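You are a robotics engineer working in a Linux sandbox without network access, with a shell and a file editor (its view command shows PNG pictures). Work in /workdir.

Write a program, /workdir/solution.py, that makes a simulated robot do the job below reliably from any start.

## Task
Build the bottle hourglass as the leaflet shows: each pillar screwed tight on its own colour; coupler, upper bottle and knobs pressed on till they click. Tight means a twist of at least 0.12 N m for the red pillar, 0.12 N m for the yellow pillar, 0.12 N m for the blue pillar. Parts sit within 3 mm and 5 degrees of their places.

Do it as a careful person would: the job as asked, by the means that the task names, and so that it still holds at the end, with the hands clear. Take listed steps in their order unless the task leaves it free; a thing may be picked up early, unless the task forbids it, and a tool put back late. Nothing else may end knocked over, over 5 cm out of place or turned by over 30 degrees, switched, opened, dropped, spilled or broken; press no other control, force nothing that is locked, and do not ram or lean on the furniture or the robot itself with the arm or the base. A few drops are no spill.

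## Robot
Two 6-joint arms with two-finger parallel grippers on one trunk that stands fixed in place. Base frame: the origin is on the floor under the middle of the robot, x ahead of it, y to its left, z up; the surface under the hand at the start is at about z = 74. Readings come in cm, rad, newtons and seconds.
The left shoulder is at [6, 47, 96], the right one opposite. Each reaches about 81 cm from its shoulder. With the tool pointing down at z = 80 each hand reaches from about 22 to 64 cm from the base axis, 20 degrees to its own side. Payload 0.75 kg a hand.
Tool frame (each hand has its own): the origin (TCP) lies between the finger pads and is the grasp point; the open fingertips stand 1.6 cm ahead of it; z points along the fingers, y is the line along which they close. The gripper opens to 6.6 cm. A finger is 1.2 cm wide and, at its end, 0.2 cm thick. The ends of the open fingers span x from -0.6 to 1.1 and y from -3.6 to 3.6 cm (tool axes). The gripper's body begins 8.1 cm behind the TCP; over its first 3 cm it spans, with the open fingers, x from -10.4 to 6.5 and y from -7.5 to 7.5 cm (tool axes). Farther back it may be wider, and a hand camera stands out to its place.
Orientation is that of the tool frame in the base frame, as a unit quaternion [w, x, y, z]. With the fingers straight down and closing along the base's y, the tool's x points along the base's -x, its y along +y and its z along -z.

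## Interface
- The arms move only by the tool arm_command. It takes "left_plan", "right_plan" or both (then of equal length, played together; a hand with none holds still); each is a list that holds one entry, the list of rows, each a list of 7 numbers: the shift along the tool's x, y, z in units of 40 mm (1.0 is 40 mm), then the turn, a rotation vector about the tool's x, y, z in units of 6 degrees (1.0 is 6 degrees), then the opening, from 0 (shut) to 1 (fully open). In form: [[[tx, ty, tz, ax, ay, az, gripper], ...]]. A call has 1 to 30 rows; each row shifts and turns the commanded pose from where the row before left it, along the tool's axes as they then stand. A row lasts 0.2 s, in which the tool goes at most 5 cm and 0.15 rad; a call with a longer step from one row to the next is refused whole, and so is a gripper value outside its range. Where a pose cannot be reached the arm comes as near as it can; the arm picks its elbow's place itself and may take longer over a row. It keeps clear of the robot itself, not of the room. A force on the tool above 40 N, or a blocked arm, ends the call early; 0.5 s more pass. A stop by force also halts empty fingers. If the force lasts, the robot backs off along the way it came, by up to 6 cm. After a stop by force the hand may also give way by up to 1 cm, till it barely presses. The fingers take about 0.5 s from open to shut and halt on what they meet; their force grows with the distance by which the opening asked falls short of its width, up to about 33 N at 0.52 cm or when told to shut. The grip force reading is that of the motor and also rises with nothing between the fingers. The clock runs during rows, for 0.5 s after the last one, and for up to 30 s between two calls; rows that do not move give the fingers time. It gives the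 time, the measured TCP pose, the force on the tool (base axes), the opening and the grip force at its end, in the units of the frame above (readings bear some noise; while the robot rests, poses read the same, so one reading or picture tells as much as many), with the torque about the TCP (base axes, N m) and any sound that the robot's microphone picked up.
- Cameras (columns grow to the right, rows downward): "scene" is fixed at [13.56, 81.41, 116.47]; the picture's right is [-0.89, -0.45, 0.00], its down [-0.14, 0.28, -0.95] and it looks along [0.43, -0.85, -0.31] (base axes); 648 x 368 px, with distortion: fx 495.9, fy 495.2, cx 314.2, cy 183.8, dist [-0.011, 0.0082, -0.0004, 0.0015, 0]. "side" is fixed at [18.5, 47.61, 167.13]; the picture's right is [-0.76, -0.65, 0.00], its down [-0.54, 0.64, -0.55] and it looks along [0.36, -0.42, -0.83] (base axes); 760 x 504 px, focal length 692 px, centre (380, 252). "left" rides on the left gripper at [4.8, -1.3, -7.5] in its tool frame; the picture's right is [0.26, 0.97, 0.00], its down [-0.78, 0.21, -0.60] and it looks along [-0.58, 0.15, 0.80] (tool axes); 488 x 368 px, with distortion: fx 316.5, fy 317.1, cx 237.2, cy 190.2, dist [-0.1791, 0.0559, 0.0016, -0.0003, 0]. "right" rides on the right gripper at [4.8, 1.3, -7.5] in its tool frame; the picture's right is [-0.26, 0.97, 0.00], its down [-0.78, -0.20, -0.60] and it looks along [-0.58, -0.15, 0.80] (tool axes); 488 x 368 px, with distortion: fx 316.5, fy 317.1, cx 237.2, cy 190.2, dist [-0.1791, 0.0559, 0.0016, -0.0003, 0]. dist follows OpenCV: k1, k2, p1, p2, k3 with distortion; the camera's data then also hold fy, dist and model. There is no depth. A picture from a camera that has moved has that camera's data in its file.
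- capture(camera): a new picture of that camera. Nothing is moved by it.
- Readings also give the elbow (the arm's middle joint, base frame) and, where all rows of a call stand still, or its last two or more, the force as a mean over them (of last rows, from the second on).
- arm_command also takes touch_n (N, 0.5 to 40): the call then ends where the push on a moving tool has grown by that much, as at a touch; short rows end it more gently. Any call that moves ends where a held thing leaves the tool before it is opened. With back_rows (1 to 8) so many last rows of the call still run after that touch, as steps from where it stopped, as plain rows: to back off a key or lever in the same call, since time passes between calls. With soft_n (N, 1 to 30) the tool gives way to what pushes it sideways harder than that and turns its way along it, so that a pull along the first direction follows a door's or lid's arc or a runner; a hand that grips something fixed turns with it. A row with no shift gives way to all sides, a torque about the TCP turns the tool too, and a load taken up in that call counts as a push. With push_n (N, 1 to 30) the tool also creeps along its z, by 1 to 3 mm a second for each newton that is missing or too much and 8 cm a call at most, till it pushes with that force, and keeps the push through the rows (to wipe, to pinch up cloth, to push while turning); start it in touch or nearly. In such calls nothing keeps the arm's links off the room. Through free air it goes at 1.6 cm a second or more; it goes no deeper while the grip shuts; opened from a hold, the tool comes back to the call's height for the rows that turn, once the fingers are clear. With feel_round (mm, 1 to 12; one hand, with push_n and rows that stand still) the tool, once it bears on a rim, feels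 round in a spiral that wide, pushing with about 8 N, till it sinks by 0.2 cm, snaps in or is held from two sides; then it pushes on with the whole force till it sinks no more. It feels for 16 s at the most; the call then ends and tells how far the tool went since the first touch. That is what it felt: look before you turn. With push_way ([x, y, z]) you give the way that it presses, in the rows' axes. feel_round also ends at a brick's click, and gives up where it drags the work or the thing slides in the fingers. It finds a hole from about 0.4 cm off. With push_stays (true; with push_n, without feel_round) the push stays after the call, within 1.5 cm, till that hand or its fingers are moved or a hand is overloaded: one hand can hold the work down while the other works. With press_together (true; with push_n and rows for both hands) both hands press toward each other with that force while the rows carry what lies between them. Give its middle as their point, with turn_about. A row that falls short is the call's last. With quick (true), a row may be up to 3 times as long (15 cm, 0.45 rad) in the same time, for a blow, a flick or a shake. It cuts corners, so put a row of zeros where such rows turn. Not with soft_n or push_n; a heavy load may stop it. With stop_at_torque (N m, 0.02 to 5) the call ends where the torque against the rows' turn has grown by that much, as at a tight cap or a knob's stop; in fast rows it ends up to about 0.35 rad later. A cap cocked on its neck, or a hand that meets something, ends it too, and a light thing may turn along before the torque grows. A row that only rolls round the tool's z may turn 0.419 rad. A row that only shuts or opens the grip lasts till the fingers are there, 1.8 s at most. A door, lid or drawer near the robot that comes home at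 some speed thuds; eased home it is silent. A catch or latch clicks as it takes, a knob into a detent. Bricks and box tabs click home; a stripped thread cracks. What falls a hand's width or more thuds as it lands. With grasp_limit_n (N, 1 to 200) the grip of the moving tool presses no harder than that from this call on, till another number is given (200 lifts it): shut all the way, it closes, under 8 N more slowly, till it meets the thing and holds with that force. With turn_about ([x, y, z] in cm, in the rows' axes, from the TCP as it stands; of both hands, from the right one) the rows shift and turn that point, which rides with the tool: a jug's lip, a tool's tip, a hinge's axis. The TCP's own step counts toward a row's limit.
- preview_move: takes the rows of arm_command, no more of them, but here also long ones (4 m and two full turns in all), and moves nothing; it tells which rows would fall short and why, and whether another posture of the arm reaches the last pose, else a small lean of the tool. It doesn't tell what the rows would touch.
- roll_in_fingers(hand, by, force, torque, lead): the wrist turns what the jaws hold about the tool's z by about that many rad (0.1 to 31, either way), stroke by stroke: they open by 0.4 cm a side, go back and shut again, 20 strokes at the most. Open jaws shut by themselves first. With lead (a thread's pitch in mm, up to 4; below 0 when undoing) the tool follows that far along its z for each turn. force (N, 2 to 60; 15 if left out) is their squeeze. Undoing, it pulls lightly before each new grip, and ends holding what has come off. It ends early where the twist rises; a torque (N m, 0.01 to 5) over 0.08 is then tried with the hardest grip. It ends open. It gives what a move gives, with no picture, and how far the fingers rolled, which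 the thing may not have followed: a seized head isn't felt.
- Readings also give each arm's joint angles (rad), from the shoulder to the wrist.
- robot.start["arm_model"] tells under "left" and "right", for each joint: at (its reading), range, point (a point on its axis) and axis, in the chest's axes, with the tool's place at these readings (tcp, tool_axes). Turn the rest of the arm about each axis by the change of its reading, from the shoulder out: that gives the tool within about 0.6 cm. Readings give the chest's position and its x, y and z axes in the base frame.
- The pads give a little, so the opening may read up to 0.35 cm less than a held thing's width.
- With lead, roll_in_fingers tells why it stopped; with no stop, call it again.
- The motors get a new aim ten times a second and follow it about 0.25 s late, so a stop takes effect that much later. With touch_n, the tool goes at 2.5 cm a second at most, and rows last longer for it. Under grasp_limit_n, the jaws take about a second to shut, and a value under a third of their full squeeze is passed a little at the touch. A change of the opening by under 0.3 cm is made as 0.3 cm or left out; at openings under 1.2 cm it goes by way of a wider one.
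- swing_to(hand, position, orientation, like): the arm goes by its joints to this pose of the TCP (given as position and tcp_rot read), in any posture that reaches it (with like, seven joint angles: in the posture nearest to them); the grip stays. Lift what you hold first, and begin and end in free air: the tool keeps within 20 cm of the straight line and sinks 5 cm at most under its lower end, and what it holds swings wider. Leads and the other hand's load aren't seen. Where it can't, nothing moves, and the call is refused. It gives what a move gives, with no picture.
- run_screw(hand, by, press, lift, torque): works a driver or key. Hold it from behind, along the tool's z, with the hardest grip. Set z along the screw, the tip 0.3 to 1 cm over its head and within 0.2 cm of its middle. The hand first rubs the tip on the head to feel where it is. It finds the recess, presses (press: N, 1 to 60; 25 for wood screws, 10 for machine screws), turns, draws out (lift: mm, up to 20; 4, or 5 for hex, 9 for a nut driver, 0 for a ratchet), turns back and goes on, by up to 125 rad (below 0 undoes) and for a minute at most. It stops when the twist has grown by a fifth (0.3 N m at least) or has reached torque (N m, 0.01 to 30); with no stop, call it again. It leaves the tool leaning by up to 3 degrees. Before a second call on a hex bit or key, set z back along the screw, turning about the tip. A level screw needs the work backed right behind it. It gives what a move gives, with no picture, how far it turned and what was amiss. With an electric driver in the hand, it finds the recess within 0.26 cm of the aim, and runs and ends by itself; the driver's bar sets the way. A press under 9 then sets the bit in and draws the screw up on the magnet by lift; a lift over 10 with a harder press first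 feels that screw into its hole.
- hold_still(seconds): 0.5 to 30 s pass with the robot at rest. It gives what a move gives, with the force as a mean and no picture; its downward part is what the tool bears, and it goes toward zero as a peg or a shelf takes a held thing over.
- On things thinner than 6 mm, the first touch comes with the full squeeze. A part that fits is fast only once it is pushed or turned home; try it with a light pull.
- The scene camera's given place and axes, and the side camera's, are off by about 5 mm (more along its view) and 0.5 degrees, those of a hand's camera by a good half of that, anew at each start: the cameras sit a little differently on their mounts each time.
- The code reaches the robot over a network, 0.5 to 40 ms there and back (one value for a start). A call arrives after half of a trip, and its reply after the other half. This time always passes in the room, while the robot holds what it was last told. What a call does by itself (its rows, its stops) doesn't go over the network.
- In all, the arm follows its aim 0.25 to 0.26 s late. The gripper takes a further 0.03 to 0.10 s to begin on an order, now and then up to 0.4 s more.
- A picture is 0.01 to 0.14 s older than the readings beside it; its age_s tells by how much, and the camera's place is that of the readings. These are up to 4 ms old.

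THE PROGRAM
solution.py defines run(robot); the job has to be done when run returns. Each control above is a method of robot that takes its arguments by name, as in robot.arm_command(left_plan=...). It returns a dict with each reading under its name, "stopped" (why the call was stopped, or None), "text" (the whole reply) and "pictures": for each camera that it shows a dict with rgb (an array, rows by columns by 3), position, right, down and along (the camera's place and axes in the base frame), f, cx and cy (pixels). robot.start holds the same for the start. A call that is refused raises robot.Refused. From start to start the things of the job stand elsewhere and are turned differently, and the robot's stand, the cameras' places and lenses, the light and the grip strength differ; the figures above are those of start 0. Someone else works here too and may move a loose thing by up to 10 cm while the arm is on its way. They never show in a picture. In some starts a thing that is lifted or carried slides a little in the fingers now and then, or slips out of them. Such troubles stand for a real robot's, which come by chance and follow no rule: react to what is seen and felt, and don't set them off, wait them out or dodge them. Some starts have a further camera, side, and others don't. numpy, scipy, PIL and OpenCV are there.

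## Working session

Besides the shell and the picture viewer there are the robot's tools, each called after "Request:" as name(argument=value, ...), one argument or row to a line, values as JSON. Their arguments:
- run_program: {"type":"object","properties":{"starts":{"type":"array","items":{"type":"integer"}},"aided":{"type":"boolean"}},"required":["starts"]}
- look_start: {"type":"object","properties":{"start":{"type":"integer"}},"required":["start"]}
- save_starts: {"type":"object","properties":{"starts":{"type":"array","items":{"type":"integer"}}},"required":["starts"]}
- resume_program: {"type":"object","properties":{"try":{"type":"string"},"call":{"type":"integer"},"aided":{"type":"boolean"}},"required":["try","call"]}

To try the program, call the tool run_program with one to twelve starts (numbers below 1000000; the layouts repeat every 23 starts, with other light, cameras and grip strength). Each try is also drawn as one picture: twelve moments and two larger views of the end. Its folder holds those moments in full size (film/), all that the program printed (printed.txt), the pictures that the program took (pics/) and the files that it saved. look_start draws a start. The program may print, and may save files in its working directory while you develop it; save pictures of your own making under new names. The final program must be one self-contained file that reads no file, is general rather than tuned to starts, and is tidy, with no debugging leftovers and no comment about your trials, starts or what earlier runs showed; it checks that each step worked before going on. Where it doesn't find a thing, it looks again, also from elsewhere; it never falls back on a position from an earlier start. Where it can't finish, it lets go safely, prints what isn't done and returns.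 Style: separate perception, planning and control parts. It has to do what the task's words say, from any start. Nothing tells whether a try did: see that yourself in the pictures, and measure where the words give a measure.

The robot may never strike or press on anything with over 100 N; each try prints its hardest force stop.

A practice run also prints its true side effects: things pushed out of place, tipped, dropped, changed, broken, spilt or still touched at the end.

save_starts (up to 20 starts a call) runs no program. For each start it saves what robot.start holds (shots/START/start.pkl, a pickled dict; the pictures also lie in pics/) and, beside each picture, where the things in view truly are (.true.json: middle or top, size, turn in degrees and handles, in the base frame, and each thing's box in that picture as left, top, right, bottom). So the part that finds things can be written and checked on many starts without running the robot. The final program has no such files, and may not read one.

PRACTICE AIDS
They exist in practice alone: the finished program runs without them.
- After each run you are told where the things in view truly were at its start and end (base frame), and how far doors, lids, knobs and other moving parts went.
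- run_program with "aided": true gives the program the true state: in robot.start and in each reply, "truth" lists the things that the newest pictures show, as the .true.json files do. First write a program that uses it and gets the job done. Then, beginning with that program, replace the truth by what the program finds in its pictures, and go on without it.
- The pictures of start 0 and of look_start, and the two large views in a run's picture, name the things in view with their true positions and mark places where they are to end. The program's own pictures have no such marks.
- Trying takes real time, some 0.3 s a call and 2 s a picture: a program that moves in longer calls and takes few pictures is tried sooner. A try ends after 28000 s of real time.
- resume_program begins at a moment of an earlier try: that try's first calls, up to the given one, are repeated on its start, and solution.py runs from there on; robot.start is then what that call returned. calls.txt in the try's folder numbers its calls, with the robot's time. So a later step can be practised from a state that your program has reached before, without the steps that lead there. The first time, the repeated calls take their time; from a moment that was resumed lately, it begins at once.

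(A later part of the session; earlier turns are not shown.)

```bash
cd /workdir && cat src/75_steps.py
```

```text
# ======================================================================================
# The steps of the leaflet
# ======================================================================================

# Readings of the wrist, N m; up to 0.1 of them is its own friction.
SEATED_TWIST, TIGHT_TWIST = 0.17, 0.23


def look_round(rig):
    """Calibrates both arms on the foot and finds the trays and the parts."""
    for hand in rig.hands:
        if hand.pose[2, 3] < 106:
            hand.move(shifted(hand.pose, (107 - hand.pose[2, 3]) * UP))
    for hand in rig.hands:
        rig.park(hand.other)
        if calibrate(rig, hand, HIGH_VIEWS, 24) < 3:
            find_frame(rig, hand)
            calibrate(rig, hand, HIGH_VIEWS, 24)
    for hand in rig.hands:
        survey(rig, hand)
    rig.unseen = []


def slide_foot(rig, hand):
    """Slides the foot by its middle hole along its path."""
    way = way_onto(rig.space(hand, alone=True), rig.foot, rig.foot, [0], (74, 68, 62, 56, 50))
    rig.open(hand, 0)
    rig.travel(hand, way[-1], way)
    before = rig.foot.pose
    if share_found(sight_frame(rig, hand)[0]) < 0.45:
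        raise Setback("the foot is no longer where it was")
    hand.go_in(way, rig.foot.pose @ inverse(before))
    if share_found(sight_frame(rig, hand)[0]) < UNSURE:
        raise Setback("the foot is no longer where it was")
    hole, path = transform(rig.foot.pose, UP * FOOT.height), foot_path(rig.foot, rig.things, rig.left.arm.shoulder)
    entry = shifted(hand.pose, hole - transform(hand.pose, FINGERTIPS))
    for offset in at_height(np.vstack([np.zeros(2), circle(0.2, 4)]), 0):
        hand.land(shifted(entry, offset), FINGERTIPS, 0.8)
        start = hand.pose
        say('hole', offset, transform(start, FINGERTIPS) - hole)
        if transform(start, FINGERTIPS)[2] < hole[2] - 0.2:
            break
    else:
        raise Setback("the fingertips missed the hole in the foot")
    swivels = [about_z(heading([*spot, 0] - hand.arm.shoulder) - heading(hole - hand.arm.shoulder)) for spot in path]
    poses = [shifted(turned_about(start, hole, swivel), [*spot - hole[:2], 0]) for spot, swivel in zip(path, swivels)]
    hand.way_out = [poses[-1], shifted(poses[-1], 4 * UP)]
    hand.move(*poses[3:], poses[-1], pace=0.6, force=5 * unit([*path[-1] - path[0], 0]) - 7 * UP)
    say('slid', transform(hand.pose, FINGERTIPS) - [*path[-1], hole[2]])
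    hand.relax()
    rig.move_frame(shifted(rig.foot.pose, (transform(hand.pose, FINGERTIPS) - hole) * [1, 1, 0]))


def place_foot(rig):
    """Brings the foot to where the hands can work over it, and calibrates both arms there."""
    for _ in range(7):
        if np.linalg.norm(foot_path(rig.foot, rig.things, rig.left.arm.shoulder)[-1] - rig.foot.pose[:2, 3]) < 2:
            break
        hand = min(rig.hands, key=lambda hand: (hand.held is not None, np.linalg.norm(hand.arm.shoulder - rig.foot.middle)))
        try:
            slide_foot(rig, hand)
        except Setback as setback:
            print("Sliding the foot:", setback)
            say('SETBACK', setback)
        back_off(rig)
        find_frame(rig, hand)
    if len(rig.frame) == 1:
        for hand in rig.hands:
            calibrate(rig, hand, LOW_VIEWS, 16)


def release(hand, opening, way_out):
    hand.held = None
    hand.grip(opening)
    hand.way_out = hand.poses_at(way_out)
    hand.withdraw()


def set_down(rig, hand, poses):
    """Rests the held part at the first of some poses that the hand can give it."""
    part, space, grip = hand.held, rig.space(hand, alone=True), Grip(inverse(hand.hold), hand.width, hand.width + 1.2)
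    stance = next(filter(None, (resting_stance(space, part, pose, grip) for pose in poses)), None)
    if stance is None:
        raise NoWay(f"there is no place for the {part.name}")
    rig.travel(hand, stance.loaded[-1], stance.loaded + stance.empty)
    hand.go_in(stance.loaded)
    hand.move(shifted(hand.way_out[0], -0.15 * UP), pace=0.5, force=-UP)
    hand.relax()
    release(hand, grip.opening, stance.empty)


def put_away(rig, hand):
    """Frees a hand; where the fingers would meet the table first, the part is let go from just over it."""
    if hand.held is not None:
        poses = list(resting_places(rig.space(hand, alone=True), hand.held))
        set_down(rig, hand, [shifted(pose, rise * UP) for rise in (0, 0.4, 1.2) for pose in poses])


def take(rig, hand, part, transfer):
    """Grips a loose part and lifts it into free air."""
    stance, grip = transfer.stance, transfer.grip
    rig.open(hand, transfer.opening)
    rig.travel(hand, stance.empty[-1], stance.empty + stance.loaded)
    motion = sight_part(rig, hand, part)
    hand.go_in(stance.empty, motion)
    motion = sight_part(rig, hand, part) @ motion
    around = hand.poses_at([stance.q], motion)[0]
    hand.home_in(around, 0.1)
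    if np.linalg.norm((hand.pose - around)[:3, 3]) > 0.4:
        raise Setback(f"something keeps the fingers from the {part.name}")
    hand.grip(0)
    say('took', part.name, hand.width, grip.width, round(np.arcsin(-grip.pose[2, 2]) / DEG), stance.merit)
    if not max(grip.width - 0.5, 0.3 * grip.width) < hand.width < grip.width + 0.6:
        hand.grip(transfer.opening)
        raise Setback(f"the fingers missed the {part.name}")
    hand.held, hand.hold, hand.gripped, hand.attempts = part, inverse(grip.pose), hand.width, 0
    hand.way_out = hand.poses_at(stance.loaded, motion)
    hand.withdraw()


def pick(rig, hand, part):
    """Takes a part that has been found so that it can be seated; one that lies badly is first moved."""
    for _ in range(4):
        space = rig.space(hand, [part], alone=True)
        transfer = plan_transfer(space, part, rig.foot) or plan_transfer(space, part, rig.foot, GRAZING)
        if transfer is None:
            break
        take(rig, hand, part, transfer)
        if transfer.rest is None:
            return
        set_down(rig, hand, [transfer.rest])
        search(rig, hand, part)
    raise Setback(f"the {part.name} cannot be taken as it lies")


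def target_of(rig, part):
    """The part's seat, over its base as that truly stands."""
    if part.base is rig.foot or part.shape is YOKE:
        return rig.foot.pose @ part.seat
    return part.base.pose @ inverse(part.base.seat) @ part.seat


def bring(rig, hand, part):
    """Carries the held part to just over its seat; gives the stance there."""
    for _ in range(4):
        grip, space = Grip(inverse(hand.hold), hand.width, part.grips[0].opening), rig.space(hand, alone=True)
        stance = seating_stance(space, part, grip, rig.foot) or seating_stance(space, part, grip, rig.foot, GRAZING)
        if stance is None:
            put_away(rig, hand)
            raise Setback(f"the {part.name} cannot be seated as it is held")
        rig.travel(hand, stance.loaded[-1], stance.loaded + stance.empty)
        frame = sight_frame(rig, hand)[0]
        if len(frame.support) > 40 and share_found(frame) < UNSURE:
            find_frame(rig, hand.other)
            if len(rig.frame) <= 4:
                place_foot(rig)
            continue
        planned = hand.arm.true_pose(stance.q)
        motion = onto(planned @ hand.hold, shifted(rig.foot.pose @ part.seat, part.drop * UP), part.shape)
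        say('bring', difference(motion @ planned, planned))
        if still_fits(rig.space(hand, alone=True), stance.loaded, motion, hand.width):
            hand.way_out = hand.poses_at(stance.loaded, motion)
            over = hand.way_out[0][2, 3] + part.depth - part.drop + HOVER - 0.1
            hand.move(*[pose for pose in hand.way_out[::-1] if pose[2, 3] > over], pace=0.8)
            return stance
    raise Setback(f"the {part.name} was not brought to its seat")


def line_up(rig, hand, part, postures):
    """Measures the held part against its seat and turns it true, hovering."""
    bases = [part.base] * (part.base is not rig.foot)
    for _ in range(3):
        guesses = sight_frame(rig, hand, watch(rig, hand, postures), bases)
        postures.reverse()
        if min(share_found(guesses[0]), share_found(guesses[-1])) < UNSURE:
            raise Setback(f"the {part.name} is not seen over its seat")
        if bases and part.base is rig.frame[-1] and len(guesses[1].support) > 100 and share_found(guesses[1]) < 0.3:
            raise Setback(f"the {rig.frame.pop().name} has left its seat")
        motion = onto(part.pose, shifted(target_of(rig, part), (part.depth + HOVER) * UP), part.shape)
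        if np.linalg.norm(turn_vector(motion[:3, :3])) < (0.12 if part.shape is KNOB else 0.06):
            return
        hand.move(motion @ hand.pose, pace=0.5)


def enter(rig, hand, part, postures):
    """Lowers the held part till it has begun to go on; where it rests on a rim, it is lined up and set down anew."""
    for scatter in (0, 0.04, 0.07):
        line_up(rig, hand, part, postures)
        entry = onto(part.pose, shifted(target_of(rig, part), part.depth * UP), part.shape) @ hand.pose
        mouth, offset = hand.hold[:3, 3], CHANCE.normal(0, scatter, 3) * [1, 1, 0]
        hand.land(shifted(entry, offset), mouth, 0.45)
        miss = transform(hand.pose, mouth) - transform(entry, mouth)
        say('enter', offset, miss)
        if -0.25 < miss[2] < 0.3:
            hand.work_in(shifted(entry, offset - 0.4 * UP), mouth, 3, 0.5)
            say('stir', transform(hand.pose, mouth) - transform(entry, mouth), hand.force)
        if transform(hand.pose, mouth)[2] < transform(entry, mouth)[2] - 0.25:
            return
        hand.goal = hand.q
        hand.move(shifted(hand.pose, HOVER * UP), pace=0.5)
    raise Setback(f"the {part.name} does not go onto its seat")


def press(hand, home, point, most, clicks):
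    """Pushes down at a pose, harder and harder, till a click is heard or a part without one is there; tells whether."""
    aim, hand.heard = home, ""
    for force in np.arange(2, most + 1, 3):
        if force < 6:
            hand.work_in(aim, point, force, 0.3)
        else:
            hand.push(aim, force)
        miss = (hand.pose - home)[:3, 3]
        done, sliding = hand.clicked if clicks else miss[2] < 0.15, miss[2] < -0.7
        if done or sliding or force + 3 > most: say('press', force, miss, hand.force, hand.width, hand.heard)
        if done or sliding:
            break
        aim = shifted(aim, -0.7 * miss * [1, 1, 0])
        aim = shifted(home, np.clip((aim - home)[:3, 3], -0.5, 0.5))
    hand.relax()
    return done


def true_up(rig, hand, part):
    """Sets the held top of the stack of bottles upright over the middle of the foot."""
    for _ in range(2):
        guesses = sight_frame(rig, hand, [hand.other.shoot()])
        seat = rig.foot.pose @ part.seat
        motion = onto(part.pose, shifted(seat, (part.pose - seat)[2, 3] * UP), part.shape)
        shift = np.linalg.norm(transform(motion, part.middle) - part.middle)
        say('true_up', transform(motion, part.middle) - part.middle, turn_vector(motion[:3, :3]))
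        if min(map(share_found, guesses)) < UNSURE or shift < 0.15 and tilt_of(motion) < 2.5 * DEG:
            return
        hand.work_in(motion @ hand.pose, hand.hold[:3, 3], 2, 0.2)
        hand.relax()


def sits(rig, hand, part, postures, leeway=0.25):
    """Whether a part is seen to sit at its seat; in doubt the other hand looks from elsewhere too."""
    pictures = []
    for q in postures or [hand.other.q]:
        part.pose = rig.foot.pose @ part.seat
        pictures += watch(rig, hand, [q])
        guess = sight_frame(rig, hand, pictures, [part])[1]
        off = inverse(rig.foot.pose @ part.seat) @ part.pose
        say('seated', part.name, share_found(guess), off[:3, 3], tilt_of(off) / DEG)
        if share_found(guess) > 0.42 and np.linalg.norm(off[:2, 3]) < 0.3 and off[2, 3] < leeway and tilt_of(off) < 4 * DEG:
            return True
    return False


def mount(rig, part):
    """Takes a part to its seat, presses it home, lets go and checks that it sits; a poor hold is given up."""
    hand = rig.hand_for(part)
    if hand.held is not part or hand.attempts >= 3:
        put_away(rig, hand)
        search(rig, hand, part)
        if np.linalg.norm((part.pose - rig.foot.pose @ part.seat)[:3, 3]) < 0.8 and sits(rig, hand, part, []):
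            rig.frame.append(part)
            return
        pick(rig, hand, part)
    hand.attempts += 1
    stance = bring(rig, hand, part)
    postures = plan_watching(rig, hand, part)
    enter(rig, hand, part, postures)
    home = onto(part.pose, shifted(target_of(rig, part), part.drop * UP), part.shape) @ hand.pose
    with contextlib.suppress(Setback):
        if press(hand, home, hand.hold[:3, 3], part.force, part.clicks) and part.shape in (COUPLER, EMPTY_BOTTLE, UPPER_CUP):
            true_up(rig, hand, part)
    if part.clicks and hand.clicked:
        rig.frame.append(part)
        rig.loose.discard(part)
    elif part.clicks and part.shape is not KNOB:
        raise Setback(f"the {part.name} does not click")
    release(hand, part.grips[0].opening, stance.empty)
    seen = sits(rig, hand, part, postures, 0.6 if part.clicks else 0.25)
    if part not in rig.frame:
        if not seen:
            raise Setback(f"the {part.name} does not sit")
        rig.frame.append(part)
    elif not seen:
        part.pose = rig.foot.pose @ part.seat


def press_on(rig, part):
    """Makes a knob click that has slid in the fingers instead, with the fingertips on its top."""
    hand, opening = rig.hand_for(part), 0.6
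    way = way_onto(rig.space(hand, alone=True), part, rig.foot, [0], (85, 75, 65, 55), opening)
    rig.open(hand, opening)
    rig.travel(hand, way[-1], way)
    before = rig.foot.pose
    sight_frame(rig, hand)
    hand.go_in(way, rig.foot.pose @ inverse(before))
    if sits(rig, hand, part, plan_watching(rig, hand, part), 0.6):
        top = shifted(hand.pose, transform(part.pose, part.shape.height * UP) - transform(hand.pose, FINGERTIPS))
        hand.land(top, FINGERTIPS, 0.15)
        if press(hand, top, FINGERTIPS, FIRM_PUSH, True):
            rig.loose.remove(part)
        say('top', hand.clicked)
        hand.move(hand.way_out[0], pace=0.5)
    hand.withdraw()
    if part in rig.loose:
        raise Setback(f"the {rig.frame.pop().name} does not click")
    part.pose = rig.foot.pose @ part.seat


def twist_stroke(rig, hand, pillar, chunks, limit, squeeze):
    """Takes the knurl anew and turns it clockwise, chunk by chunk, up to a twist; gives the greatest twist felt.

    The chunks are short, since a knurl that slips for long rolls out of the pads, and one that is held off the
    wrist's axis drags the foot about.
    """
    sight_part(rig, hand, pillar)
    hand.home_in(make_pose(transform(pillar.pose, KNURL), hand.arm.true_pose(hand.goal)[:3, :3]), 0.12)
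    hand.grip(0, squeeze)
    start, width, peak = hand.pose[:3, 3], hand.width, 0.0
    if abs(width - 2.05) > 0.35:
        raise Setback("the fingers missed the knurl")
    for chunk in chunks:
        hand.roll(chunk)
        peak = max(peak, hand.twist)
        say('twist', hand.twist, hand.width, hand.pose[:3, 3] - start, round(hand.aim[5] - hand.q[5], 4))
        if peak > limit or hand.width < width - 0.15 or np.linalg.norm(hand.pose[:3, 3] - start) > 0.5:
            break
    hand.grip(3.6)
    return peak


def screw_in(rig, hand, pillar):
    """Turns a pillar till it comes up hard, then slowly on till it is tight; tells whether it is."""
    for _ in range(10):
        hand.roll_to(-2.8)
        if twist_stroke(rig, hand, pillar, [(0.4, 0.2, 0.1)] * 8, SEATED_TWIST, 22) > SEATED_TWIST:
            hand.roll_to(-0.4)
            if twist_stroke(rig, hand, pillar, [(0.08, 0.07)] * 5, TIGHT_TWIST + 0.09, 25) > TIGHT_TWIST:
                return True
    return False


def tighten(rig, pillar):
    """Screws a pillar in from above, stroke by stroke, while the other hand holds the foot down."""
    hand, holder = rig.left, rig.right
    way = way_to_knurl(rig.space(hand, alone=True), pillar)
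    swept = [body for roll in np.linspace(-2.8, 2.8, 8) for body in hand.arm.bodies(way[0] + np.eye(6)[5] * roll, 3.6)]
    room = Space(holder.arm, rig.space(holder, alone=True).bodies + swept + hand.arm.bodies(way[-1], 3.6))
    descent = way_onto(room, rig.foot, rig.foot, (2.5, 4, 5), (30, 36, 27))
    rig.open(holder, 0)
    rig.travel(holder, descent[-1], descent)
    before = rig.foot.pose
    if share_found(sight_frame(rig, holder)[0]) < UNSURE:
        find_frame(rig, holder)
        raise Setback("the foot is no longer where it was")
    holder.go_in(descent, rig.foot.pose @ inverse(before))
    holder.move(shifted(holder.pose, -0.9 * UP), pace=0.5, force=-19 * UP)
    say('holder', holder.force, transform(inverse(rig.foot.pose) @ holder.pose, FINGERTIPS))
    rig.move_frame(before)
    rig.open(hand, 3.6)
    rig.travel(hand, way[-1], first=False)
    hand.go_in(way, sight_part(rig, hand, pillar))
    tight = screw_in(rig, hand, pillar)
    if tight:
        pillar.seat = make_pose([*pillar.seat[:2, 3], TIGHT_PILLAR])
        rig.loose.remove(pillar)
    pillar.pose = rig.foot.pose @ pillar.seat
    hand.roll_to(0)
    hand.withdraw()
    holder.move(holder.way_out[0], pace=0.5)
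    sight_frame(rig, holder, [hand.shoot()])
    holder.withdraw()
    rig.park(holder)
    if not tight:
        raise Setback(f"the {pillar.name} does not get tight")


def back_off(rig):
    """Brings both hands into free air; fingers that hold something fixed let go first."""
    for hand in rig.hands:
        for _ in range(3):
            try:
                if hand.held is None and hand.width > hand.opening + 0.3:
                    hand.grip(hand.width + 1.0)
                hand.withdraw()
                break
            except Setback as setback:
                print("Backing off:", setback)
                hand.way_out = [hand.pose, hand.pose @ make_pose([0, 0, -3])]
        hand.way_out = []


def persist(rig, step, *arguments, tries=8):
    """Does a step; after a setback the hands back off and it is begun anew."""
    for rig.setbacks in range(tries):
        try:
            return step(rig, *arguments)
        except Setback as setback:
            print("Setback:", setback)
            say('RETRY', setback)
            back_off(rig)
            if rig.setbacks == tries - 1:
                raise


def fit_up_to(rig, last):
    """Mounts and tightens whatever is not done yet, up to a part."""
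    for part in rig.parts[:rig.parts.index(last) + 1]:
        if part not in rig.frame:
            mount(rig, part)
        if part in rig.loose:
            (press_on if part.clicks else tighten)(rig, part)


def clear_hands(rig):
    for hand in rig.hands:
        put_away(rig, hand)
        rig.park(hand)
```

```bash
cd /workdir && cat src/28_colours.py src/30_vision.py src/40_survey.py | head -420
```

```text
# Each material's colours, from pale to deep, as log(red / green) and log(blue / green), and their scatter.
COLOURS = {"red": ((0.5, -0.05), (1.6, -0.45), 0.18), "yellow": ((0.04, -0.35), (0.33, -1.95), 0.14),
           "blue": ((-0.03, 0.3), (-0.35, 0.8), 0.16), "wood": ((0.14, -0.1), (0.55, -0.5), 0.11),
           "brass": ((0.03, -0.22), (0.39, -1.4), 0.15), "cork": ((0.21, -0.33), (0.48, -0.85), 0.09),
           "sand": ((0.42, -0.35), (0.83, -1.7), 0.14), "beech": ((0.11, -0.28), (0.33, -0.5), 0.08),
           "black": ((0.0, -0.02), (0.17, -0.21), 0.12), "grey": ((-0.13, 0.11), (0.08, -0.08), 0.09),
           "tape": ((0.02, -0.06), (0.17, -0.24), 0.08)}
# By how much, at least, the log of the brightness lies under that of the picture's brighter quarter.
DARKNESS = {"black": 0.55}
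DULL, SHINY = ("wood", "black", "glass"), ("brass",)


# ======================================================================================
# Perception
# ======================================================================================

@dataclass
class Edges:
    """Points on the edges of a shape, each with a second point along its edge and a third on its face."""

    points: np.ndarray
    ahead: np.ndarray
    inside: np.ndarray
    materials: np.ndarray

    @staticmethod
    def of(points, along, inward, material):
        return Edges(points, points + 0.02 * unit(along), points + 0.02 * unit(inward), np.full(len(points), material))

    @staticmethod
    def joined(pieces):
        return Edges(*[np.concatenate(column) for column in zip(*[vars(p).values() for p in pieces])])

    def where(self, kept):
        return Edges(*[column[kept] for column in vars(self).values()])

    def moved(self, pose):
        return Edges(transform(pose, self.points), transform(pose, self.ahead), transform(pose, self.inside), self.materials)


def lathe_edges(shape, eye, spacing):
    """The rims, paint borders and side contours of a turned shape, as seen from an eye in its frame."""
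    corners, pieces = shape.profile, []
    steps = np.roll(corners, -1, axis=0) - corners
    normals = unit(steps[:, ::-1] * [1, -1])
    for k, (radius, height) in enumerate(corners):
        material, before = shape.materials[k], shape.materials[k - 1]
        if radius > 0:
            outward = at_height(circle(1, int(2 * np.pi * radius / spacing) + 6), 0)
            points, along = outward * radius + height * UP, np.cross(UP, outward)
            seen = [np.sum((eye - points) * (outward * r + z * UP), axis=1) > 0 for r, z in normals[[k - 1, k]]]
            bend = normals[k - 1] @ steps[k] / np.linalg.norm(steps[k])
            marked = seen[0] & seen[1] & (material != before or normals[k - 1] @ normals[k] < 0.7)
            faces = (before, -steps[k - 1]), (material, steps[k])
            for side, (face, (r, z)) in enumerate(faces):
                kept = seen[side] & ~seen[1 - side] & (bend < 0) | marked & (side == (before in DULL))
                pieces.append(Edges.of(points, along, outward * r + z * UP, face).where(kept))
        if normals[k, 0] > 0.2:
            count = int(np.linalg.norm(steps[k]) / spacing) + 1
            r, z = (corners[k] + np.outer((np.arange(count) + 0.5) / count, steps[k])).T
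            cosine = (r - normals[k, 1] / normals[k, 0] * (eye[2] - z)) / max(np.hypot(*eye[:2]), 1e-6)
            for way in (1, -1):
                angles = heading(eye) + way * np.arccos(np.clip(cosine, -1, 1))
                outward = np.c_[np.cos(angles), np.sin(angles), 0 * angles]
                pieces.append(Edges.of(outward * r[:, None] + np.outer(z, UP), outward * steps[k, 0] + steps[k, 1] * UP,
                                       -outward * normals[k, 0] - normals[k, 1] * UP, material).where(abs(cosine) < 0.97))
    return Edges.joined(pieces)


def plate_edges(shape, eye, spacing):
    """The outline of a plate and the holes and paint spots on the face that an eye in its frame sees."""
    near, far = (shape.height, 0) if eye[2] > shape.height / 2 else (0, shape.height)
    rim = along_polyline(np.vstack([shape.corners, shape.corners[:1]]), 1.5 * spacing)
    middles, along = (rim[1:] + rim[:-1]) / 2, at_height(np.diff(rim, axis=0), 0)
    inward = np.cross(UP, along)
    facing = np.sum((eye - at_height(middles, far)) * inward, axis=1) < 0
    pieces = [Edges.of(at_height(middles, near), along, inward, shape.material),
              Edges.of(at_height(middles, far), along, 0 * along + (near - far) * UP, shape.material).where(facing)]
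    for radius, centre, material in [(*hole, "hole") for hole in shape.holes] + shape.spots:
        outward = at_height(circle(1, int(2 * np.pi * radius / spacing) + 6), 0)
        pieces.append(Edges.of(outward * radius + [*centre, near], np.cross(UP, outward), -outward, material))
    return Edges.joined(pieces)


def hidden(points, eyes, bodies, margin):
    """Which points are hidden from their eyes, found by stepping along the lines of sight."""
    rays = eyes - points
    lengths = np.linalg.norm(rays, axis=1)
    rays, covered = rays / lengths[:, None], np.zeros(len(points), bool)
    for body in bodies:
        into = inverse(body.pose)
        starts, ways = transform(into, points), rays @ into[:3, :3].T + 1e-9
        bounds = np.array([body.shape.points.min(0) - 0.3, body.shape.points.max(0) + 0.3])
        crossings = np.sort((bounds[:, None] - starts) / ways, axis=0)
        first, last = np.maximum(crossings[0].max(1), 0.2), np.minimum(crossings[1].min(1), lengths - 2)
        rows = np.flatnonzero((first < last) & ~covered)
        if len(rows):
            travel = np.linspace(first[rows], last[rows], 8 + 2 * int((last - first)[rows].max()))
            distances = body.shape.distance(starts[rows] + travel[..., None] * ways[rows])
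            covered[rows] = np.any(distances < np.minimum(margin, 0.25 * travel - 0.1), axis=0)
    return covered


def colour_likeness(rgb, material):
    """How like a material each pixel's colour is, from 0 to 255."""
    pale, deep, scatter = COLOURS[material]
    red, green, blue = cv2.split(np.log(rgb + 8))
    u, v, (du, dv) = red - green - pale[0], blue - green - pale[1], np.subtract(deep, pale).tolist()
    share = np.clip((u * du + v * dv) / (du * du + dv * dv), 0, 1)
    misfit = ((u - share * du) ** 2 + (v - share * dv) ** 2) / scatter ** 2
    if material in DARKNESS:
        misfit += (np.maximum(green - np.percentile(green[::8, ::8], 75) + DARKNESS[material], 0) / 0.25) ** 2
    if material in SHINY:
        misfit *= np.clip((235 - rgb[..., 1]) / 30, 0, 1)
    return (255 * np.exp(-misfit / 2)).astype(np.uint8)


class Picture:
    """A picture with its camera, and the pieces of the robot that may be in the way."""

    def __init__(self, data, arm, q, robot_bodies):
        self.arm, self.q, self.given, self.robot_bodies = arm, q, camera_pose(data), robot_bodies
        self.camera, self.maps = arm.true_camera(q, self.given), {}
        self.focal = np.array([data["f"], data.get("fy", data["f"])])
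        self.centre = np.array([data["cx"], data["cy"]])
        self.distortion = np.array(data.get("dist", np.zeros(5)), float)
        self.size = np.array(data["rgb"].shape[1::-1])
        self.rgb = cv2.GaussianBlur(data["rgb"].astype(np.float32), (0, 0), 0.7)
        dx, dy = [cv2.Sobel(self.rgb, cv2.CV_32F, *order, scale=1 / 8) for order in ((1, 0), (0, 1))]
        self.slopes = np.dstack([(dx * dx).sum(2), 2 * (dx * dy).sum(2), (dy * dy).sum(2)])

    def project(self, points, camera=None):
        """Pixels of points; those far out of view come to lie outside the picture."""
        seen = transform(inverse(self.camera if camera is None else camera), points)
        flat = np.clip(seen[..., :2] / np.maximum(seen[..., 2:], 0.01), -1.4, 1.4)
        k1, k2, p1, p2, k3 = self.distortion
        x, y = flat[..., 0], flat[..., 1]
        r = x * x + y * y
        skew = np.stack([2 * p1 * x * y + p2 * (r + 2 * x * x), p1 * (r + 2 * y * y) + 2 * p2 * x * y], axis=-1)
        return (flat * (1 + r * (k1 + r * (k2 + r * k3)))[..., None] + skew) * self.focal + self.centre

    def on_level(self, pixels, height):
        """The points at a height that are seen at these pixels."""
        matrix = np.array([[self.focal[0], 0, self.centre[0]], [0, self.focal[1], self.centre[1]], [0, 0, 1]])
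        flat = cv2.undistortPoints(np.asarray(pixels, float).reshape(-1, 1, 2), matrix, self.distortion)[:, 0]
        rays = at_height(flat, 1) @ self.camera[:3, :3].T
        return self.camera[:3, 3] + rays * (height - self.camera[2, 3]) / np.minimum(rays[:, 2:], -0.01)

    def within(self, pixels, border=3):
        return np.all((pixels > border) & (pixels < self.size - border), axis=-1)

    def shows(self, points, others=()):
        shown = self.within(self.project(points))
        shown[shown] = ~hidden(points[shown], self.camera[:3, 3], [*self.robot_bodies, *others], 0.15)
        return shown

    def outline(self, body, step):
        """The edges that a body turns to the camera, about `step` pixels apart."""
        eye = transform(inverse(body.pose), self.camera[:3, 3])
        spacing = step * np.linalg.norm(self.camera[:3, 3] - body.middle) / self.focal[0]
        edges = Edges.joined([(lathe_edges if isinstance(look, Lathe) else plate_edges)(look, eye, spacing)
                              for look in body.shape.looks]).moved(body.pose)
        return edges.where(~hidden(edges.points, self.camera[:3, 3], opaque([body]), -0.07))

    def edges(self, body, others, step=4.0):
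        """The edges of a body that are in view."""
        edges = self.outline(body, step)
        return edges.where(self.shows(edges.points, opaque([other for other in others if other is not body])))

    def trace(self, edges):
        """The pixels of edges, and their normals in the picture, pointing off their faces."""
        pixels = self.project(edges.points)
        normals = unit(self.project(edges.ahead) - pixels)[:, ::-1] * [1, -1]
        return pixels, normals * np.where(np.sum(normals * (self.project(edges.inside) - pixels), axis=1) > 0, -1, 1)[:, None]

    def fits(self, edges, normals, spots):
        """How well each edge, with its normal, suits the picture at each of a row of pixels."""
        slopes, (x, y) = sample(self.slopes, spots), normals.T[..., None].astype(np.float32)
        across = slopes[..., 0] * (1.7 * x * x - 0.7) + slopes[..., 1] * (1.7 * x * y) + slopes[..., 2] * (1.7 * y * y - 0.7)
        strength = np.sqrt(np.maximum(across, 0))
        return strength / (strength + 5) * self.likeness(edges.materials, spots - 1.5 * normals[:, None])

    def vote(self, edges, reach):
        """The shift in pixels, up to `reach`, at which the edges fit the picture best."""
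        pixels, normals = self.trace(edges)
        ticks = np.arange(-int(reach), int(reach) + 1) * 1.0
        shifts = np.stack(np.meshgrid(ticks, ticks), axis=-1).reshape(-1, 2)
        scores = self.fits(edges, normals, pixels[:, None] + shifts).mean(0)
        return shifts[np.argmax(scores * (1 - 0.15 * np.sum(shifts ** 2, axis=1) / max(reach, 1) ** 2))]

    def likeness(self, materials, spots):
        """How well the colours at some pixels suit the materials, one material for each row of them."""
        found = np.ones(spots.shape[:2], np.float32)
        for material in set(materials) & set(COLOURS):
            found[materials == material] = 0.2 + 0.8 / 255 * sample(self.map(material), spots[materials == material])
        return found

    def map(self, material):
        if material not in self.maps:
            self.maps[material] = colour_likeness(self.rgb / self.arm.cast, material)
        return self.maps[material]

    def free_view(self):
        """A mask of the pixels that the camera's own fingers leave free."""
        if "free" not in self.maps:
            mask = self.maps["free"] = np.pad(np.ones(self.size[::-1] - 8, np.uint8), 4)
            for body in self.robot_bodies:
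                points = transform(body.pose, body.shape.points)
                if body.name == "finger" and np.linalg.norm(body.pose[:3, 3] - self.camera[:3, 3]) < 12:
                    cv2.fillConvexPoly(mask, cv2.convexHull(self.project(points).astype(np.int32)), 0)
        return self.maps["free"]

    def match(self, edges, reach, shift=(0, 0)):
        """For each edge, the offset along its normal to the step in colour that suits it best, and a weight.

        A step counts by how much it stands out from the shading beside it.
        """
        pixels, normals = self.trace(edges)
        ticks = np.arange(-np.ceil(reach) - 3, np.ceil(reach) + 3.1, 0.5)
        spots = (pixels + shift)[:, None] + ticks[:, None] * normals[:, None]
        colours = sum(sample(self.rgb, spots + side * normals[:, None, ::-1] * [1, -1], cv2.INTER_CUBIC)
                      for side in (-1, 0, 1)) / 3
        slopes = np.linalg.norm(colours[:, 2:] - colours[:, :-2], axis=2)
        before, slope, after, ticks = slopes[:, 4:-6], slopes[:, 5:-5], slopes[:, 6:-4], ticks[6:-6]
        step = np.maximum(slope - np.minimum(slopes[:, :-10], slopes[:, 10:]) - 1, 0)
        weights = ((slope >= before) & (slope > after)) * step / (step + 4)
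        weights *= self.likeness(edges.materials, spots[:, 6:-6] - 1.5 * normals[:, None])
        best = np.arange(len(pixels)), np.argmax(weights * np.exp(-0.7 * (ticks / reach) ** 2), axis=1)
        finer = 0.25 * (before - after)[best] / np.minimum((before - 2 * slope + after)[best], -1e-6)
        return ticks[best[1]] + np.clip(finer, -0.3, 0.3) + normals @ shift, weights[best]


def sample(image, spots, interpolation=cv2.INTER_LINEAR):
    return cv2.remap(image, spots.astype(np.float32), None, interpolation, borderMode=cv2.BORDER_REPLICATE)


def opaque(bodies):
    return [Body(body.name, look, body.pose) for body in bodies for look in body.shape.looks if not look.clear]


STILL = np.full(6, 1e-4)


@dataclass
class Guess:
    """Bodies that move as one, and the spread of their shift and of their turn about a pivot, along some axes."""

    bodies: list
    spread: np.ndarray
    pivot: np.ndarray = None
    axes: np.ndarray = field(default_factory=lambda: np.eye(3))
    support: np.ndarray = None

    def prior(self):
        """The inverse of its covariance. A turned part is kept from spinning, which no picture would show."""
        scale, first = np.kron(np.eye(2), self.axes) / self.spread, self.bodies[0]
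        spin = np.r_[np.zeros(3), first.pose[:3, 2]] * 1000 * isinstance(first.shape, Lathe)
        return scale @ scale.T + np.outer(spin, spin)


def share_found(guess):
    """The share of a fitted guess's edges that lie on edges in the pictures; few edges count for less."""
    return guess.support.sum() / (len(guess.support) + 4)


class Fit:
    """Moves guessed bodies, and the cameras a little, till their edges lie on the edges in the pictures."""

    CAMERA_SPREAD = np.array([0.12] * 3 + [0.2 * DEG] * 3)
    BANDS = (3.5, 3.0, 2.5, 2.0, 2.0)
    EDGE_NOISE = 0.5

    def __init__(self, pictures, guesses, others=(), camera_spread=CAMERA_SPREAD):
        self.pictures, self.guesses = pictures, guesses
        self.others = list({*others, *[body for guess in guesses for body in guess.bodies]})
        self.pivots = [guess.bodies[0].middle if guess.pivot is None else guess.pivot for guess in guesses]
        self.pivots += [picture.camera[:3, 3] for picture in pictures]
        cameras = np.broadcast_to(camera_spread, (len(pictures), 6))
        self.prior = block_diag(*[guess.prior() for guess in guesses], np.diag(cameras.ravel() ** -2))
        self.changes = np.zeros((len(self.pivots), 6))
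        self.leeway = [np.linalg.norm(guess.spread[:3]) + 0.2 for guess in guesses]

    def run(self, reach=28):
        """Each guess is first searched for, up to `reach` pixels off; with none it is only refined."""
        for stage, band in list(enumerate(self.BANDS))[0 if reach else 3:]:
            pairs = []
            for (i, guess), (k, picture) in itertools.product(enumerate(self.guesses), enumerate(self.pictures)):
                edges = Edges.joined([picture.edges(body, self.others) for body in guess.bodies])
                if len(edges.points) < 8:
                    continue
                scale = picture.focal[0] / np.linalg.norm(edges.points.mean(0) - picture.camera[:3, 3])
                shift = np.zeros(2) if stage else picture.vote(edges, min(1.3 * self.leeway[i] * scale + 2, reach))
                pixels, normals = picture.trace(edges)
                offsets, weights = picture.match(edges, band, shift)
                pairs.append([i, k, edges.points, normals, np.sum(pixels * normals, axis=1) + offsets, weights])
            for softness in (band / 2 if stage else 8, band / 2, band / 3):
                misses = self.improve(pairs, softness)
        for i, guess in enumerate(self.guesses):
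            fits = [np.minimum(pair[5] / 0.5, 1) / (1 + miss ** 4) for pair, miss in zip(pairs, misses) if pair[0] == i]
            guess.support = np.concatenate(fits + [np.zeros(0)])
        return self

    def improve(self, pairs, softness):
        """One Gauss-Newton step; it gives each edge's miss in pixels."""
        normal, gradient, misses = self.prior.copy(), self.prior @ self.changes.ravel(), []
        for i, k, points, normals, targets, weights in pairs:
            picture, j = self.pictures[k], len(self.guesses) + k
            offsets = np.sum(picture.project(points + 0.01 * np.eye(4, 3)[:, None]) * normals, axis=2)
            slopes, miss = (offsets[:3] - offsets[3]).T / 0.01, offsets[3] - targets
            jacobian = np.zeros((len(points), *self.changes.shape))
            jacobian[:, i] = np.c_[slopes, np.cross(points - self.pivots[i], slopes)]
            jacobian[:, j] = -np.c_[slopes, np.cross(points - self.pivots[j], slopes)]
            jacobian = jacobian.reshape(len(points), -1)
            weighted = jacobian.T * weights / (1 + (miss / softness) ** 2) ** 2 / self.EDGE_NOISE ** 2
            normal, gradient = normal + weighted @ jacobian, gradient + weighted @ miss
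            misses.append(miss)
        self.covariance = np.linalg.inv(normal)
        steps = -(self.covariance @ gradient).reshape(-1, 6)
        motions = [make_pose(pivot) @ small_pose(step) @ make_pose(-pivot) for pivot, step in zip(self.pivots, steps)]
        for guess, motion in zip(self.guesses, motions):
            for body in guess.bodies:
                body.pose = motion @ body.pose
        for picture, motion in zip(self.pictures, motions[len(self.guesses):]):
            picture.camera = motion @ picture.camera
        for pair in pairs:
            pair[2] = transform(motions[pair[0]], pair[2])
        self.changes, self.pivots = self.changes + steps, self.pivots + steps[:, :3]
        return misses


LIKELY, SURE = 0.42, 0.57


def resting(shape, rotation, spot, floor):
    """The pose of a shape that rests on a floor with its middle over a spot."""
    middle = rotation[:, 2] * shape.height / 2
    return make_pose([spot[0] - middle[0], spot[1] - middle[1], floor - (shape.points @ rotation[2]).min()], rotation)


def floor_under(spot, things):
    on_tray = any(np.all(np.abs(transform(inverse(body.pose), [*spot[:2], TABLE])[:2]) < TRAY.corners[2])
                  for body in things if body.name == "tray floor")
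    return TRAY_FLOOR if on_tray else TABLE


def nearest_pictures(pictures, points, count):
    """The pictures that show some of the points, the fullest and nearest first."""
    def worth(picture):
        share = sample(picture.free_view(), picture.project(points)[None], cv2.INTER_NEAREST).mean()
        return share / np.linalg.norm(picture.camera[:3, 3] - points.mean(0)) ** 2

    return [picture for picture in sorted(pictures, key=worth, reverse=True)[:count] if worth(picture) > 0]


def sweep(pictures, shape, rotations, area, step=0.25, tile=8.0):
    """Tries a resting shape all over an area; gives the best score, spot and rotation of each patch."""
    if not rotations:
        return []
    ticks = np.arange(step / 2, tile, step) - tile / 2
    shifts = np.stack(np.meshgrid(ticks, ticks), axis=-1).reshape(-1, 2)
    found = []
    for centre in itertools.product(*[np.arange(low + tile / 2, high + tile / 2, tile) for low, high in area]):
        corners = at_height(centre + circle(max(tile / 2, shape.radius), 8), TRAY_FLOOR + shape.height / 2)
        chosen = nearest_pictures(pictures, corners, 3)
        scores = np.zeros((len(rotations), len(shifts)))
        for score, rotation in zip(scores, rotations):
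            body, counts = Body("trial", shape, resting(shape, rotation, centre, TABLE + 0.3 * (shape is not TRAY))), 20
            for picture in chosen:
                edges = picture.outline(body, 5)
                edges = edges.where(np.linspace(0, len(edges.points) - 1, 40).astype(int))
                pixels, normals = picture.trace(edges)
                slopes = picture.project(edges.points + np.eye(2, 3)[:, None]) - pixels
                spots = pixels[:, None] + shifts @ slopes.transpose(1, 0, 2)
                free = sample(picture.free_view(), spots, cv2.INTER_NEAREST)
                score += np.sum(picture.fits(edges, normals, spots) * free, axis=0)
                counts = counts + free.sum(0)
            score /= counts
        best = scores.max(0).reshape(len(ticks), -1).astype(np.float32)
        for k in np.flatnonzero((best == cv2.dilate(best, np.ones((7, 7)))) & (best > 0.15)):
            found.append((best.flat[k], centre + shifts[k], rotations[scores[:, k].argmax()]))
    return sorted(found, key=lambda trial: -trial[0])


def settle(pictures, body, things, spread, reach=6):
    """Fits a body to the pictures that show it best, and gives the share of its edges found."""
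    chosen = [copy.copy(picture) for picture in nearest_pictures(pictures, transform(body.pose, body.shape.points[::3]), 4)]
    guess = Guess([body], np.array(spread))
    Fit(chosen, [guess], things).run(reach)
    return share_found(guess)


def overlaps(body, things):
    """Whether a body takes up the room of any of the things; it may stand in the stands."""
    for other in things:
        if other.name == "stand":
            continue
        for a, b in ((body, other), (other, body)):
            points = transform(inverse(b.pose) @ a.pose, a.shape.points)
            inside = b.shape.distance(points)
            if isinstance(b.shape, Lathe) and b.shape.height < 4:
                inside = np.maximum(np.hypot(*points[:, :2].T) - b.shape.radius,
                                    np.abs(points[:, 2] - b.shape.height / 2) - b.shape.height / 2)
            if inside.min() < -0.15 and np.mean(inside < 0.1) > 0.1 or np.linalg.norm(a.middle - b.middle) < 0.8:
                return True
    return False


def standing_turns(shape):
    return [about_z(angle * DEG) for angle in range(0, 360 // shape.symmetry, 8)]


def lying_turns(shape):
    """The ways in which a turned part can lie; the lower cup tips over its peg onto its rim."""
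    count, tilt = 12 if shape.height < 4 else 3 * int(shape.height) + 6, 23 if shape is LOWER_CUP else 90
    return [about_z(k * 2 * np.pi / count) @ about_y(tilt * DEG) for k in range(count) if isinstance(shape, Lathe)]


def candidates(pictures, shape, rotations, area, things, count):
```

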